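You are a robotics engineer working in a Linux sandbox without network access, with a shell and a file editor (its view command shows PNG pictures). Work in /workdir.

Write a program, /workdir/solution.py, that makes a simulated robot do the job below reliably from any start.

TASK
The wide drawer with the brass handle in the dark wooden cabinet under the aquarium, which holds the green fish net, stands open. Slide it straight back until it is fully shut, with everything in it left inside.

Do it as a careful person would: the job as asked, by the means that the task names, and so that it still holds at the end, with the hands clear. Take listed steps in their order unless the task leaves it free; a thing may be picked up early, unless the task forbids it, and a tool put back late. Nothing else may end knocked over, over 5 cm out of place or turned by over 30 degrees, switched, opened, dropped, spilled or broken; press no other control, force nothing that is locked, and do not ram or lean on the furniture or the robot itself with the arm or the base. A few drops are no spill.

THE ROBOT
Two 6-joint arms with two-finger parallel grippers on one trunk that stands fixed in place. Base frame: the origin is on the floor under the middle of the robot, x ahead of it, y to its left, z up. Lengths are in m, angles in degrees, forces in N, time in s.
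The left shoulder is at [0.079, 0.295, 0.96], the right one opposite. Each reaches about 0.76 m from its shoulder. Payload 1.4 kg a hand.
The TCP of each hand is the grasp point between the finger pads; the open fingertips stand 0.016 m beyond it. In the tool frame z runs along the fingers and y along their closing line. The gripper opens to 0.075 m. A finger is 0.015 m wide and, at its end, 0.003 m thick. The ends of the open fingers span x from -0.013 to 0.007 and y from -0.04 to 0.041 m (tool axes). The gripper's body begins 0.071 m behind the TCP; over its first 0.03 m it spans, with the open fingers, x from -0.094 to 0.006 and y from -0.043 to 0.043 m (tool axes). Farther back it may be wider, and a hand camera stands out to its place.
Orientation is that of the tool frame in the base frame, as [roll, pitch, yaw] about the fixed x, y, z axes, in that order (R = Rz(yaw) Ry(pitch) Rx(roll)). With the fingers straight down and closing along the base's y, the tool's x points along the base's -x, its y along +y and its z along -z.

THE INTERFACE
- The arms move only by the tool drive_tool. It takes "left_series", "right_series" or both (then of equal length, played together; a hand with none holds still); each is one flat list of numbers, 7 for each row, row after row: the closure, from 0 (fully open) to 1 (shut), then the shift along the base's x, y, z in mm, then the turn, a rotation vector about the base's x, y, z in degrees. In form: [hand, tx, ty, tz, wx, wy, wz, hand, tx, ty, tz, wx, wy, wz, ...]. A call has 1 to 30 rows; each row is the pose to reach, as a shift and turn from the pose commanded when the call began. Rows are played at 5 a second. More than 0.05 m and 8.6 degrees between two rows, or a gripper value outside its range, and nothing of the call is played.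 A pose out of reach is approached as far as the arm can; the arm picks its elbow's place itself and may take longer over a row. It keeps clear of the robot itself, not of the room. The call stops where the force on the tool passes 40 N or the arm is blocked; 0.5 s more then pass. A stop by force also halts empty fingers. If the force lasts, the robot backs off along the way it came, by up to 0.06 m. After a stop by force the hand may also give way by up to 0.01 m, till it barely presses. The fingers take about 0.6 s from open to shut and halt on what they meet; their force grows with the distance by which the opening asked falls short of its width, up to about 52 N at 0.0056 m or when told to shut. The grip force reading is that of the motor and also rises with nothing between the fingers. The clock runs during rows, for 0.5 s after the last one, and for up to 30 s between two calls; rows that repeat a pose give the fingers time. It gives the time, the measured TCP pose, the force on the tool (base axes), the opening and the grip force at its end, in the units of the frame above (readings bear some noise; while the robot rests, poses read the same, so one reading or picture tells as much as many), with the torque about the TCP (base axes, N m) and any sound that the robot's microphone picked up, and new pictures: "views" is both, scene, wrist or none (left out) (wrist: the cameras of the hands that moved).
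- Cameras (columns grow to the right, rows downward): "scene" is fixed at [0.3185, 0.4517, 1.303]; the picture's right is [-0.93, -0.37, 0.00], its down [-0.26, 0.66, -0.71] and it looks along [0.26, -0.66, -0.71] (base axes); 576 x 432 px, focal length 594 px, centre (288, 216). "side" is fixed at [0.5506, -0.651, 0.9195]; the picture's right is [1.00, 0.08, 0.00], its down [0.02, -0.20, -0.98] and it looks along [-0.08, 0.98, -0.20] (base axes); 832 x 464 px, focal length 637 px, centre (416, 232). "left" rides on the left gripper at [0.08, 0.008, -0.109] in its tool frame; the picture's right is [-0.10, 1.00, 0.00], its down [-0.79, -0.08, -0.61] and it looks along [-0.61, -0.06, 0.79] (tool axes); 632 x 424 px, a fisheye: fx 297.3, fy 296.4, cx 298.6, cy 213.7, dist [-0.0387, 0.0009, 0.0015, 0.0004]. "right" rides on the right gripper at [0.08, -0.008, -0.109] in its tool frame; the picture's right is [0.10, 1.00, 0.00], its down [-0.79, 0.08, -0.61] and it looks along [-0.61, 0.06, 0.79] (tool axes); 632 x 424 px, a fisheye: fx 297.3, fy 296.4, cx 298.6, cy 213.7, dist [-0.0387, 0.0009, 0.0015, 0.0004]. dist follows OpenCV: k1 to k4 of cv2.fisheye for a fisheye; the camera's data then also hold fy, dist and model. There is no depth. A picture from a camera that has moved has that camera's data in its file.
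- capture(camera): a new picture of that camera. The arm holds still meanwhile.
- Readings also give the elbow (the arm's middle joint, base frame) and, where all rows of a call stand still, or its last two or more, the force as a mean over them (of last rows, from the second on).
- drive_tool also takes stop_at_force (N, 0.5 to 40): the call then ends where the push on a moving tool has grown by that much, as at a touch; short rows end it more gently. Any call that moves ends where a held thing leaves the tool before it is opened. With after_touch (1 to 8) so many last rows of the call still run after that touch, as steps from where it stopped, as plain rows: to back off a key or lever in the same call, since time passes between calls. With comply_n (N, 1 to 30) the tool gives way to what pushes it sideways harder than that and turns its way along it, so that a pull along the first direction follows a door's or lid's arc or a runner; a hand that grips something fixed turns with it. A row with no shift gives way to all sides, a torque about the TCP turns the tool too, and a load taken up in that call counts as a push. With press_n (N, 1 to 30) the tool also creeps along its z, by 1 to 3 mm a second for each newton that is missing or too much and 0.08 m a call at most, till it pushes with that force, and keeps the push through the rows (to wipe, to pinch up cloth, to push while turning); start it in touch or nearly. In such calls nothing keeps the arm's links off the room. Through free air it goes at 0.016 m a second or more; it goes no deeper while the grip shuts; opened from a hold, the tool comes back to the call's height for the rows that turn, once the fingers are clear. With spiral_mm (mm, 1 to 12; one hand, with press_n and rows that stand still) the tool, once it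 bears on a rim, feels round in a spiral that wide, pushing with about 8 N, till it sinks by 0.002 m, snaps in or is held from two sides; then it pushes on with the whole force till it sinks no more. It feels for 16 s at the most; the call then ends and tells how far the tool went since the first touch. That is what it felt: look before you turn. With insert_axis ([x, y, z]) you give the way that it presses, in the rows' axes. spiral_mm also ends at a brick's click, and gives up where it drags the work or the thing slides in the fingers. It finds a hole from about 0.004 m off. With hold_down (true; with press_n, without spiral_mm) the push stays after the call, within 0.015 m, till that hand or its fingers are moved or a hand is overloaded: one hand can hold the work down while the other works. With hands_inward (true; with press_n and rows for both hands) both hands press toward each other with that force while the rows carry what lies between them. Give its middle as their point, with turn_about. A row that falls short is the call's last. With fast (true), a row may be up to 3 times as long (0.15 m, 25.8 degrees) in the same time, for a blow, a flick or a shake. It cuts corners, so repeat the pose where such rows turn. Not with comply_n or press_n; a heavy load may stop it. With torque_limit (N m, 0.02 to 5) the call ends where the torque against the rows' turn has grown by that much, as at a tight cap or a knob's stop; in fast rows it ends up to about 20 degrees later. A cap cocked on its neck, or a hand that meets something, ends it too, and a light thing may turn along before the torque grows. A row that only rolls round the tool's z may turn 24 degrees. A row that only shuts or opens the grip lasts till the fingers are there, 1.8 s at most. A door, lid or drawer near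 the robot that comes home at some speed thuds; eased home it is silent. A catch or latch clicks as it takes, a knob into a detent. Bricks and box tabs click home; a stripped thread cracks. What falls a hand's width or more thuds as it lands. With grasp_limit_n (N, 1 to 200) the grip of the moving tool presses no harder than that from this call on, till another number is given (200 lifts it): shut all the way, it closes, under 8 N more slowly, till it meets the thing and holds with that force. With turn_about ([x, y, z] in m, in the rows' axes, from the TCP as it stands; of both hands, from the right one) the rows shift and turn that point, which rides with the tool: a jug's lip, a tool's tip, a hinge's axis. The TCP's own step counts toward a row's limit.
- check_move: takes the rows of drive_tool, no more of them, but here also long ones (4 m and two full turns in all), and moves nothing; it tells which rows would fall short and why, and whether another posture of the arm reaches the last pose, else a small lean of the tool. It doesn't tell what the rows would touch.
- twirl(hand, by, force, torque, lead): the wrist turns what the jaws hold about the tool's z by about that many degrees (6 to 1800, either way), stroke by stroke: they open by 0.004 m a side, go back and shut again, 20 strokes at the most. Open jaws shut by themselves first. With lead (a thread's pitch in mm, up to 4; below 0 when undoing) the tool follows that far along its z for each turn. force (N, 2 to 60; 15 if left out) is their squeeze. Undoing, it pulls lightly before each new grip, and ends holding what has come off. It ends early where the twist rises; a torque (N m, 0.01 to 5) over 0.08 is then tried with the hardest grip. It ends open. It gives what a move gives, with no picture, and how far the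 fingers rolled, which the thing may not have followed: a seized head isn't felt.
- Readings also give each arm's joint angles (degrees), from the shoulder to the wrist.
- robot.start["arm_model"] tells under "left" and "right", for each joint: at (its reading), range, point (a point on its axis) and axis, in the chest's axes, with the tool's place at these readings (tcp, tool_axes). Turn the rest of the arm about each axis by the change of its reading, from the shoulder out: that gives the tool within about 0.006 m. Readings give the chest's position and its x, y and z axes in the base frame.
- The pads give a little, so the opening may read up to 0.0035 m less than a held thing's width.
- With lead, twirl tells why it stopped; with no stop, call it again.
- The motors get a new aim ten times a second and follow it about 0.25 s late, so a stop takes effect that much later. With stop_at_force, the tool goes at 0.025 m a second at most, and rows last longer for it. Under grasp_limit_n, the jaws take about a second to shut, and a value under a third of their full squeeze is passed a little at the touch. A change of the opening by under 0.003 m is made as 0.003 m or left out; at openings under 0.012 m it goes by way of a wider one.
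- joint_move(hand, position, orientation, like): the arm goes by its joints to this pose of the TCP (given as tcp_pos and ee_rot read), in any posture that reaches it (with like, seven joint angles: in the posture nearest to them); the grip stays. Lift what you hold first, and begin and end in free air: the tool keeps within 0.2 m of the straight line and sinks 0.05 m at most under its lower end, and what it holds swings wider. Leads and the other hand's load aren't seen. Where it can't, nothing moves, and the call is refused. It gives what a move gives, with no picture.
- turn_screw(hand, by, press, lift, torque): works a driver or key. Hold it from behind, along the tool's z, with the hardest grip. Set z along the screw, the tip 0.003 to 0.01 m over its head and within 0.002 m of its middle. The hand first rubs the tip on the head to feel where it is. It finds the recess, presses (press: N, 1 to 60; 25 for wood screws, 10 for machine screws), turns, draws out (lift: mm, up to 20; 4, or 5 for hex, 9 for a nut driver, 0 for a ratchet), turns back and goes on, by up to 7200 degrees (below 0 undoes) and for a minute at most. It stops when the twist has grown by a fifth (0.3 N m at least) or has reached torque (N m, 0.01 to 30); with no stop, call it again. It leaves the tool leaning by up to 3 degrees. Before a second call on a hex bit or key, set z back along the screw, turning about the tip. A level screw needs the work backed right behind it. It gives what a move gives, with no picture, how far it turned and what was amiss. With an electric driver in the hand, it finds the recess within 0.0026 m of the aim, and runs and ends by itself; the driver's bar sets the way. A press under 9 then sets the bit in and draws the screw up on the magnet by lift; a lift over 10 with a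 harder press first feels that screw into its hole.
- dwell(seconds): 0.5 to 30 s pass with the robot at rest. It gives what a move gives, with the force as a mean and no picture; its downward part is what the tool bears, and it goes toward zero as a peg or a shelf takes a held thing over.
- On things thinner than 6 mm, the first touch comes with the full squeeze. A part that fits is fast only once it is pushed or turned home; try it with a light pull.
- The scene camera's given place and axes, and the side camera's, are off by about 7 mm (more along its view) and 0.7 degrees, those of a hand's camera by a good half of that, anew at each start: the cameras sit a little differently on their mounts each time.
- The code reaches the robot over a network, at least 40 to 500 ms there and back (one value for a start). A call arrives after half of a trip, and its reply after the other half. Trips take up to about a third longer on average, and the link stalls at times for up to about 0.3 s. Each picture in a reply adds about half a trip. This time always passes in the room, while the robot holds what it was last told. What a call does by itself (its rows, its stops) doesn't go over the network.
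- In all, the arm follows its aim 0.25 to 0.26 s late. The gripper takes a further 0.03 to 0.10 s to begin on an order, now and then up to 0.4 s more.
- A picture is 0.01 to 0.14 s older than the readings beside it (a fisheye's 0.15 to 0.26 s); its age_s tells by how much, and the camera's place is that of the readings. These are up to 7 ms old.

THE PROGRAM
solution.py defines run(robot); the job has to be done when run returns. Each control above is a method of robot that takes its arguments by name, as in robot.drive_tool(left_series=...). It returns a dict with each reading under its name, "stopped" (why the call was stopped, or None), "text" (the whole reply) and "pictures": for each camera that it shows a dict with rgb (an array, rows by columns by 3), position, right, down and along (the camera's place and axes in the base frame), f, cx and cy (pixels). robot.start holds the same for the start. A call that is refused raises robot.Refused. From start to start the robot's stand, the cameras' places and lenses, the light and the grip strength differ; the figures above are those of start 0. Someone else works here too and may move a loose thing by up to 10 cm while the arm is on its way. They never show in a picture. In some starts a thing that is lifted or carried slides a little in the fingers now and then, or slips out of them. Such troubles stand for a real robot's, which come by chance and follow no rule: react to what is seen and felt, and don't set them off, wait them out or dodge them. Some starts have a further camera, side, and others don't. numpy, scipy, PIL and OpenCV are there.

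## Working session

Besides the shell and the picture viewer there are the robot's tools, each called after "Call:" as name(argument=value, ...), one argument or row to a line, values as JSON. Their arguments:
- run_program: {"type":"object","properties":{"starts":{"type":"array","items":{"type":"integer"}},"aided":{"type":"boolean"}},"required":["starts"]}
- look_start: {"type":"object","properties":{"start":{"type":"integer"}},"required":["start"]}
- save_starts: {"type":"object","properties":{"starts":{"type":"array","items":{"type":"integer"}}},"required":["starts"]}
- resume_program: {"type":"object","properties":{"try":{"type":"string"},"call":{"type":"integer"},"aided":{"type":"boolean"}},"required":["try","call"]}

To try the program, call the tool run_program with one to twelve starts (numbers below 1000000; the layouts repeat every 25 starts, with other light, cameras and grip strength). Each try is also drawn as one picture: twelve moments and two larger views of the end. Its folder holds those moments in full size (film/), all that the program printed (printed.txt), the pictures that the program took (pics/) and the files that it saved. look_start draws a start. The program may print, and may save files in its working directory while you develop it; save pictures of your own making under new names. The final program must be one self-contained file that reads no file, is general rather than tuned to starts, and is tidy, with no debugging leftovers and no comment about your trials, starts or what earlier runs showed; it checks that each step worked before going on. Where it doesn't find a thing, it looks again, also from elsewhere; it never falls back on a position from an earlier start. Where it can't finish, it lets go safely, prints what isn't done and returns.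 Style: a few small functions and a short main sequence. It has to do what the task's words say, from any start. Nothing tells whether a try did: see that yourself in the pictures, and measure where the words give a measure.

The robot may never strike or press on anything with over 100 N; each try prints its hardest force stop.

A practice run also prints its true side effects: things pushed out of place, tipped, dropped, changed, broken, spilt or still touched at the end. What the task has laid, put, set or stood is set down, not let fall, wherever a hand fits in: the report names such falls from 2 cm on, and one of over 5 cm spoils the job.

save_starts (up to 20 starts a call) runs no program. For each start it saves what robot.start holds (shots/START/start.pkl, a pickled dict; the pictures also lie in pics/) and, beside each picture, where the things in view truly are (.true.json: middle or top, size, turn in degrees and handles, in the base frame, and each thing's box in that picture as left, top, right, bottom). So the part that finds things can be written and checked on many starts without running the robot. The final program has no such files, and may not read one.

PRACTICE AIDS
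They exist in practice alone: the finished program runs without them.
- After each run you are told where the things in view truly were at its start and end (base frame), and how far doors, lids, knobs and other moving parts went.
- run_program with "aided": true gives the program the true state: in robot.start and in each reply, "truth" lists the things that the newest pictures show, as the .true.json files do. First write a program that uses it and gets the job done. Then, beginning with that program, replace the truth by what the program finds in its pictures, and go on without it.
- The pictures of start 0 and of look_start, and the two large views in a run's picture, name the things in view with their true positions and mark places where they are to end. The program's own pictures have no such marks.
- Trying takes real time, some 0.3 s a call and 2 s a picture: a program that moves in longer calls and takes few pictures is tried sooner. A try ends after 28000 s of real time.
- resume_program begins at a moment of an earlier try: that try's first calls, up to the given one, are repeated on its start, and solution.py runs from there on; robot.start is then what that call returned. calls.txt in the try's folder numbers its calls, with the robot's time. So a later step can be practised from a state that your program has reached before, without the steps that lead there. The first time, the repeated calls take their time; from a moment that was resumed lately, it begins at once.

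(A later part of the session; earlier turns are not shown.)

```bash
cd /workdir && cmp solution.py clean.py && ls runs/012_start1040 && cat runs/012_start*/printed.txt | head -40 && cat solution.py
```

```text
calls.txt
film
film.png
pics
printed.txt
solution.py
The drawer is shut and the hands are clear.
The drawer is shut and the hands are clear.
The drawer is shut and the hands are clear.
The drawer is shut and the hands are clear.
The drawer is shut and the hands are clear.
The drawer is shut and the hands are clear.
The drawer is shut and the hands are clear.
The drawer is shut and the hands are clear.
The drawer is shut and the hands are clear.
The drawer is shut and the hands are clear.
The drawer is shut and the hands are clear.
The drawer is shut and the hands are clear.
"""Shut the open drawer of the aquarium cabinet.

The two hand cameras locate the drawer's brass handle. The nearer hand then pushes the drawer's
front, beside the handle, slowly away from the robot until it bears on its end stop. A last look
confirms that the drawer has stayed level with the cabinet's doors. Lengths are in m, angles in
degrees, forces in N.
"""
from collections import namedtuple

import cv2
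import numpy as np
from scipy.spatial.transform import Rotation

SIDES = {"left": 1, "right": -1}

# A shape is a set of boxes (y, z, width, height) on an upright plane that faces the robot:
# those that show brass, those that show plain wood, and the least score that counts as a match.
Shape = namedtuple("Shape", "brass wood least_score")
HANDLE = Shape(
    brass=[(-0.025, -0.019, 0.04, 0.015), (0.025, -0.019, 0.04, 0.015), (0, 0.02, 0.10, 0.02),
           (-0.054, -0.002, 0.015, 0.025), (0.054, -0.002, 0.015, 0.025)],
    wood=[(0, -0.001, 0.07, 0.01), (0, -0.045, 0.14, 0.025),
          (-0.08, -0.01, 0.02, 0.03), (0.08, -0.01, 0.02, 0.03)],
    least_score=0.11)
DOOR_KNOBS = Shape(
    brass=[(-0.0215, 0, 0.02, 0.02), (0.0215, 0, 0.02, 0.02)],
    wood=[(0, 0, 0.005, 0.02), (-0.06, 0, 0.03, 0.04), (0.06, 0, 0.03, 0.04),
          (0, -0.04, 0.12, 0.03), (0, 0.04, 0.12, 0.02)],
    least_score=0.45)

# The space ahead of the robot that is searched for a shape.
CELL = 0.0025
SEARCH_X = np.arange(0.42, 0.83, 0.02)
SEARCH_Y, SEARCH_Z = np.meshgrid(np.arange(-0.40, 0.40, CELL), np.arange(0.30, 0.95, CELL))
MAX_RAY_GAP = 0.12

# Places to look from, close to the robot: x, half the distance between the hands, z, tilt.
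VIEWS = [(0.39, 0.16, 0.80, 45), (0.39, 0.21, 0.78, 50), (0.39, 0.12, 0.85, 40), (0.38, 0.18, 0.85, 30)]

PUSH_OFFSET = np.array([-0.065, 0.12, -0.035])  # from the handle to where the left hand begins
STROKE = 0.045
STROKE_ROWS = 30
MAX_STROKES = 12
APPROACH_FORCE = 20
PUSH_FORCE = 28
FLUSH_TOLERANCE = 0.03
ATTEMPTS = 3


def brass_map(rgb):
    """Rate each pixel from 0 to 1 as a small, light, yellowish detail on reddish wood."""
    wood = cv2.medianBlur(rgb, 31).astype(np.float32)
    r, g, b = np.moveaxis(cv2.GaussianBlur(rgb, (0, 0), 0.8) - wood, 2, 0)
    gain = np.minimum.reduce([g, 1.5 * r, 2.5 * g - 1.9 * b, 3 * g - 1.6 * r])
    return np.clip(gain / (wood[..., 1] + 12), 0, 1) * (wood[..., 0] > wood[..., 1])


def project(picture, points):
    """Give the columns and rows at which a fisheye picture shows points of the base frame."""
    axes = np.array([picture["right"], picture["down"], picture["along"]])
    x, y, z = np.moveaxis((points - picture["position"]) @ axes.T, -1, 0)
    radius = np.hypot(x, y) + 1e-9
    angle = np.arctan2(radius, z)
    scale = angle * np.polyval([*picture["dist"][::-1], 1], angle ** 2) / radius
    return (np.float32(picture["cx"] + picture["f"] * scale * x),
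            np.float32(picture["cy"] + picture["fy"] * scale * y))


def box_mean(plane, y, z, width, height):
    """Give, for each cell of a plane, the mean over a box at that offset from it."""
    mean = cv2.blur(plane, (round(width / CELL) | 1, round(height / CELL) | 1))
    return np.roll(mean, (-round(z / CELL), -round(y / CELL)), (0, 1))


def sight(picture, shape):
    """Give the direction from the camera to the shape, or None if the picture doesn't show it."""
    brass = brass_map(np.ascontiguousarray(picture["rgb"], dtype=np.uint8))
    best, ray = shape.least_score, None
    for x in SEARCH_X:
        points = np.dstack([np.full_like(SEARCH_Y, x), SEARCH_Y, SEARCH_Z])
        plane = cv2.remap(brass, *project(picture, points), cv2.INTER_LINEAR)
        score = (np.min([box_mean(plane, *box) for box in shape.brass], axis=0)
                 - 1.5 * np.max([box_mean(plane, *box) for box in shape.wood], axis=0))
        _, peak, _, (column, row) = cv2.minMaxLoc(cv2.GaussianBlur(score, (0, 0), 1))
        if peak > best:
            best, ray = peak, points[row, column] - picture["position"]
    return ray


def locate(pictures, shape):
    """Triangulate a shape from both hand cameras; None unless they agree on it."""
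    left, right = (np.array(pictures[hand]["position"]) for hand in SIDES)
    left_ray, right_ray = (sight(pictures[hand], shape) for hand in SIDES)
    if left_ray is None or right_ray is None:
        return None
    along = np.linalg.lstsq(np.column_stack([left_ray, -right_ray]), right - left, rcond=None)[0]
    on_left, on_right = left + along[0] * left_ray, right + along[1] * right_ray
    agree = np.linalg.norm(on_left - on_right) < MAX_RAY_GAP and np.all(abs(along - 1) < 0.35)
    return (on_left + on_right) / 2 if agree else None


class Arms:
    """Drives the hands, fingers shut, and keeps the latest readings."""

    def __init__(self, robot):
        self.robot, self.state = robot, robot.start

    def position(self, hand):
        return np.array(self.state[f"{hand}_tcp_pos"])

    def force(self, hand):
        return float(np.linalg.norm(self.state[f"{hand}_wrist_force"]))

    def shift(self, moves, rows, **options):
        """Play each hand's (shift, turn) in even rows; tell whether the call ran to its end."""
        parts = np.arange(1, rows + 1) / rows
        for hand, (shift, turn) in moves.items():
            steps = np.outer(parts, np.r_[np.multiply(shift, 1000), turn])
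            options[f"{hand}_series"] = np.insert(steps, 0, 1, axis=1).ravel().tolist()
        self.state = self.robot.drive_tool(**options)
        return not self.state["stopped"]

    def go(self, goals, **options):
        """Bring each hand to (position, forward tilt from straight down); tell whether it got there."""
        moves = {}
        for hand, (position, tilt) in goals.items():
            wanted = Rotation.from_euler("xyz", [180, tilt, 180], degrees=True)
            present = Rotation.from_euler("xyz", self.state[f"{hand}_ee_rot"], degrees=True)
            moves[hand] = position - self.position(hand), (wanted * present.inv()).as_rotvec(degrees=True)
        rows = max(max(np.linalg.norm(shift) / 0.018, np.linalg.norm(turn) / 4) for shift, turn in moves.values())
        return self.shift(moves, min(int(rows) + 2, 30), **options) and all(
            np.linalg.norm(position - self.position(hand)) < 0.025 for hand, (position, _) in goals.items())


def find(arms, *shapes):
    """Look from one view after another until one shows all the shapes; give their places or None."""
    for x, y, z, tilt in VIEWS:
        goals = {hand: (np.array([x, side * y, z]), tilt) for hand, side in SIDES.items()}
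        if arms.go(goals, views="wrist"):
            places = [locate(arms.state["pictures"], shape) for shape in shapes]
            if all(place is not None for place in places):
                return places
    return None


def push_tilt(x):
    """Level the hand as far as the wrist allows at this reach, so that only its fingertips touch."""
    return float(np.interp(x, [0.42, 0.66], [57, 85]))


def slide_to_stop(arms, hand):
    """Push straight ahead until two firm pushes in a row end at the same depth; tell whether they did."""
    last_stop = -np.inf
    for _ in range(MAX_STROKES):
        before = arms.position(hand)[0]
        turn = push_tilt(before) - push_tilt(before + STROKE)
        ran_free = arms.shift({hand: ([STROKE, 0, 0], [0, turn, 0])}, STROKE_ROWS,
                              stop_at_force=max(PUSH_FORCE - arms.force(hand), 4))
        depth = arms.position(hand)[0]
        if not ran_free:
            if depth - last_stop < 0.003:
                return True
            last_stop = depth
        elif depth - before < 0.005:
            return False
    return False


def back_off(arms, hand):
    """Draw the hand straight back, clear of the drawer and its handle."""
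    x = arms.position(hand)[0]
    goal = max(x - 0.08, min(x, VIEWS[0][0]))
    arms.shift({hand: ([goal - x, 0, 0], [0, push_tilt(x) - push_tilt(goal), 0])}, 8)


def shut_drawer(arms):
    """Make one attempt; give what went wrong, or None once the drawer is shut."""
    found = find(arms, HANDLE)
    if found is None:
        return "its brass handle was not found"
    hand = "left" if found[0][1] >= 0 else "right"
    start = found[0] + PUSH_OFFSET * [1, SIDES[hand], 1]
    try:
        if not arms.go({hand: (start, push_tilt(start[0]))}, stop_at_force=APPROACH_FORCE):
            return "the hand did not get in front of it"
        if not slide_to_stop(arms, hand):
            return "the hand did not feel its end stop"
    finally:
        back_off(arms, hand)
    found = find(arms, HANDLE, DOOR_KNOBS)
    if found is None:
        return "it came to a stop, but could not be seen to be level with the doors"
    handle, knobs = found
    if knobs[0] - handle[0] > FLUSH_TOLERANCE:
        return f"it still stands out by about {knobs[0] - handle[0]:.2f} m"
    return None


def run(robot):
    arms = Arms(robot)
    for _ in range(ATTEMPTS):
        try:
            problem = shut_drawer(arms)
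        except robot.Refused as refusal:
            problem = f"a move was refused ({refusal})"
        if problem is None:
            print("The drawer is shut and the hands are clear.")
            return
    print(f"Not done: the drawer is not known to be shut, since {problem}.")
```

View /workdir/runs/012_start1040/film.png

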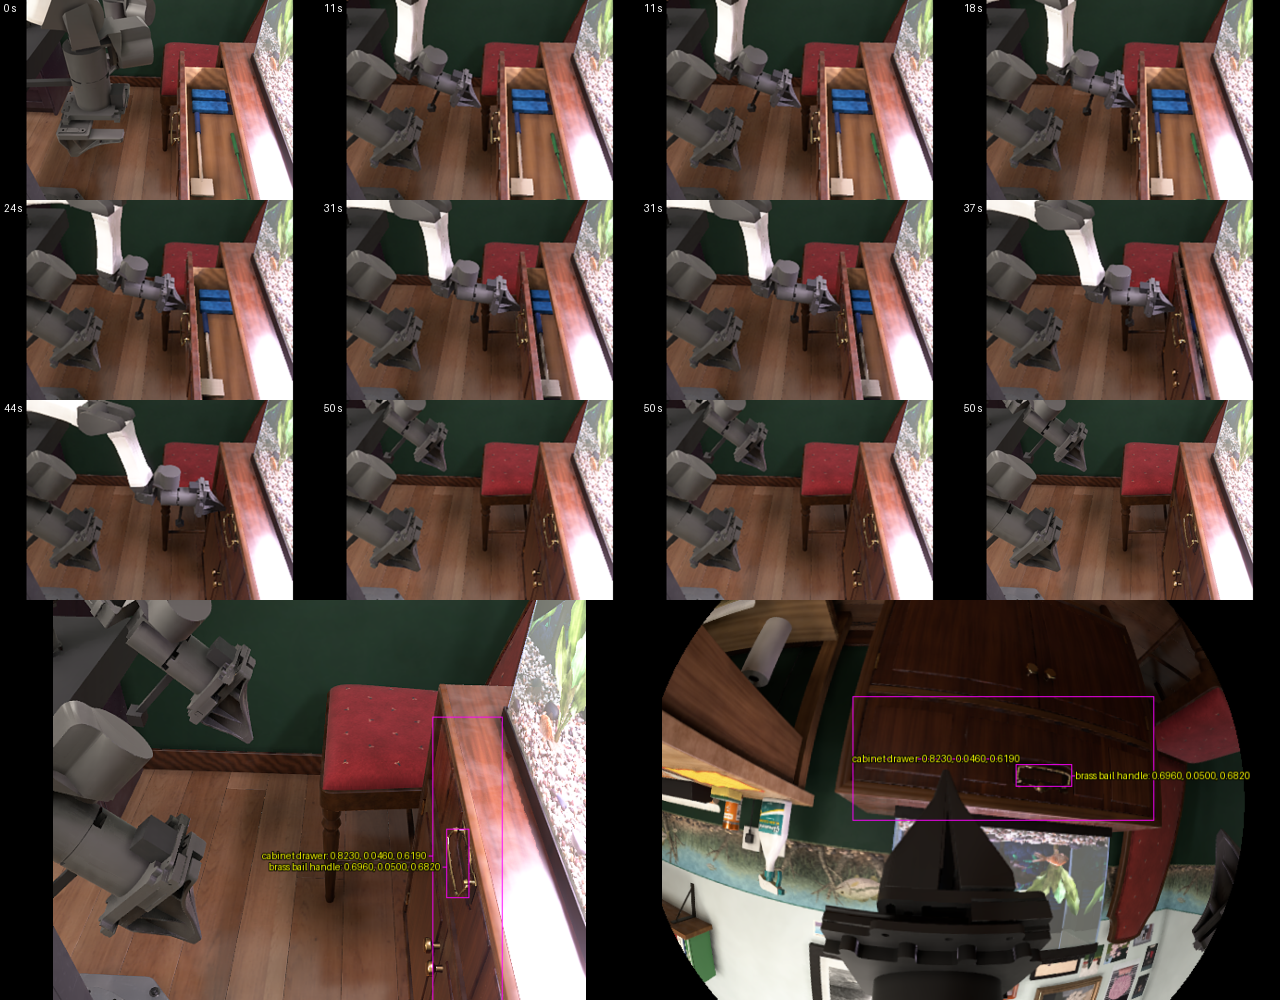

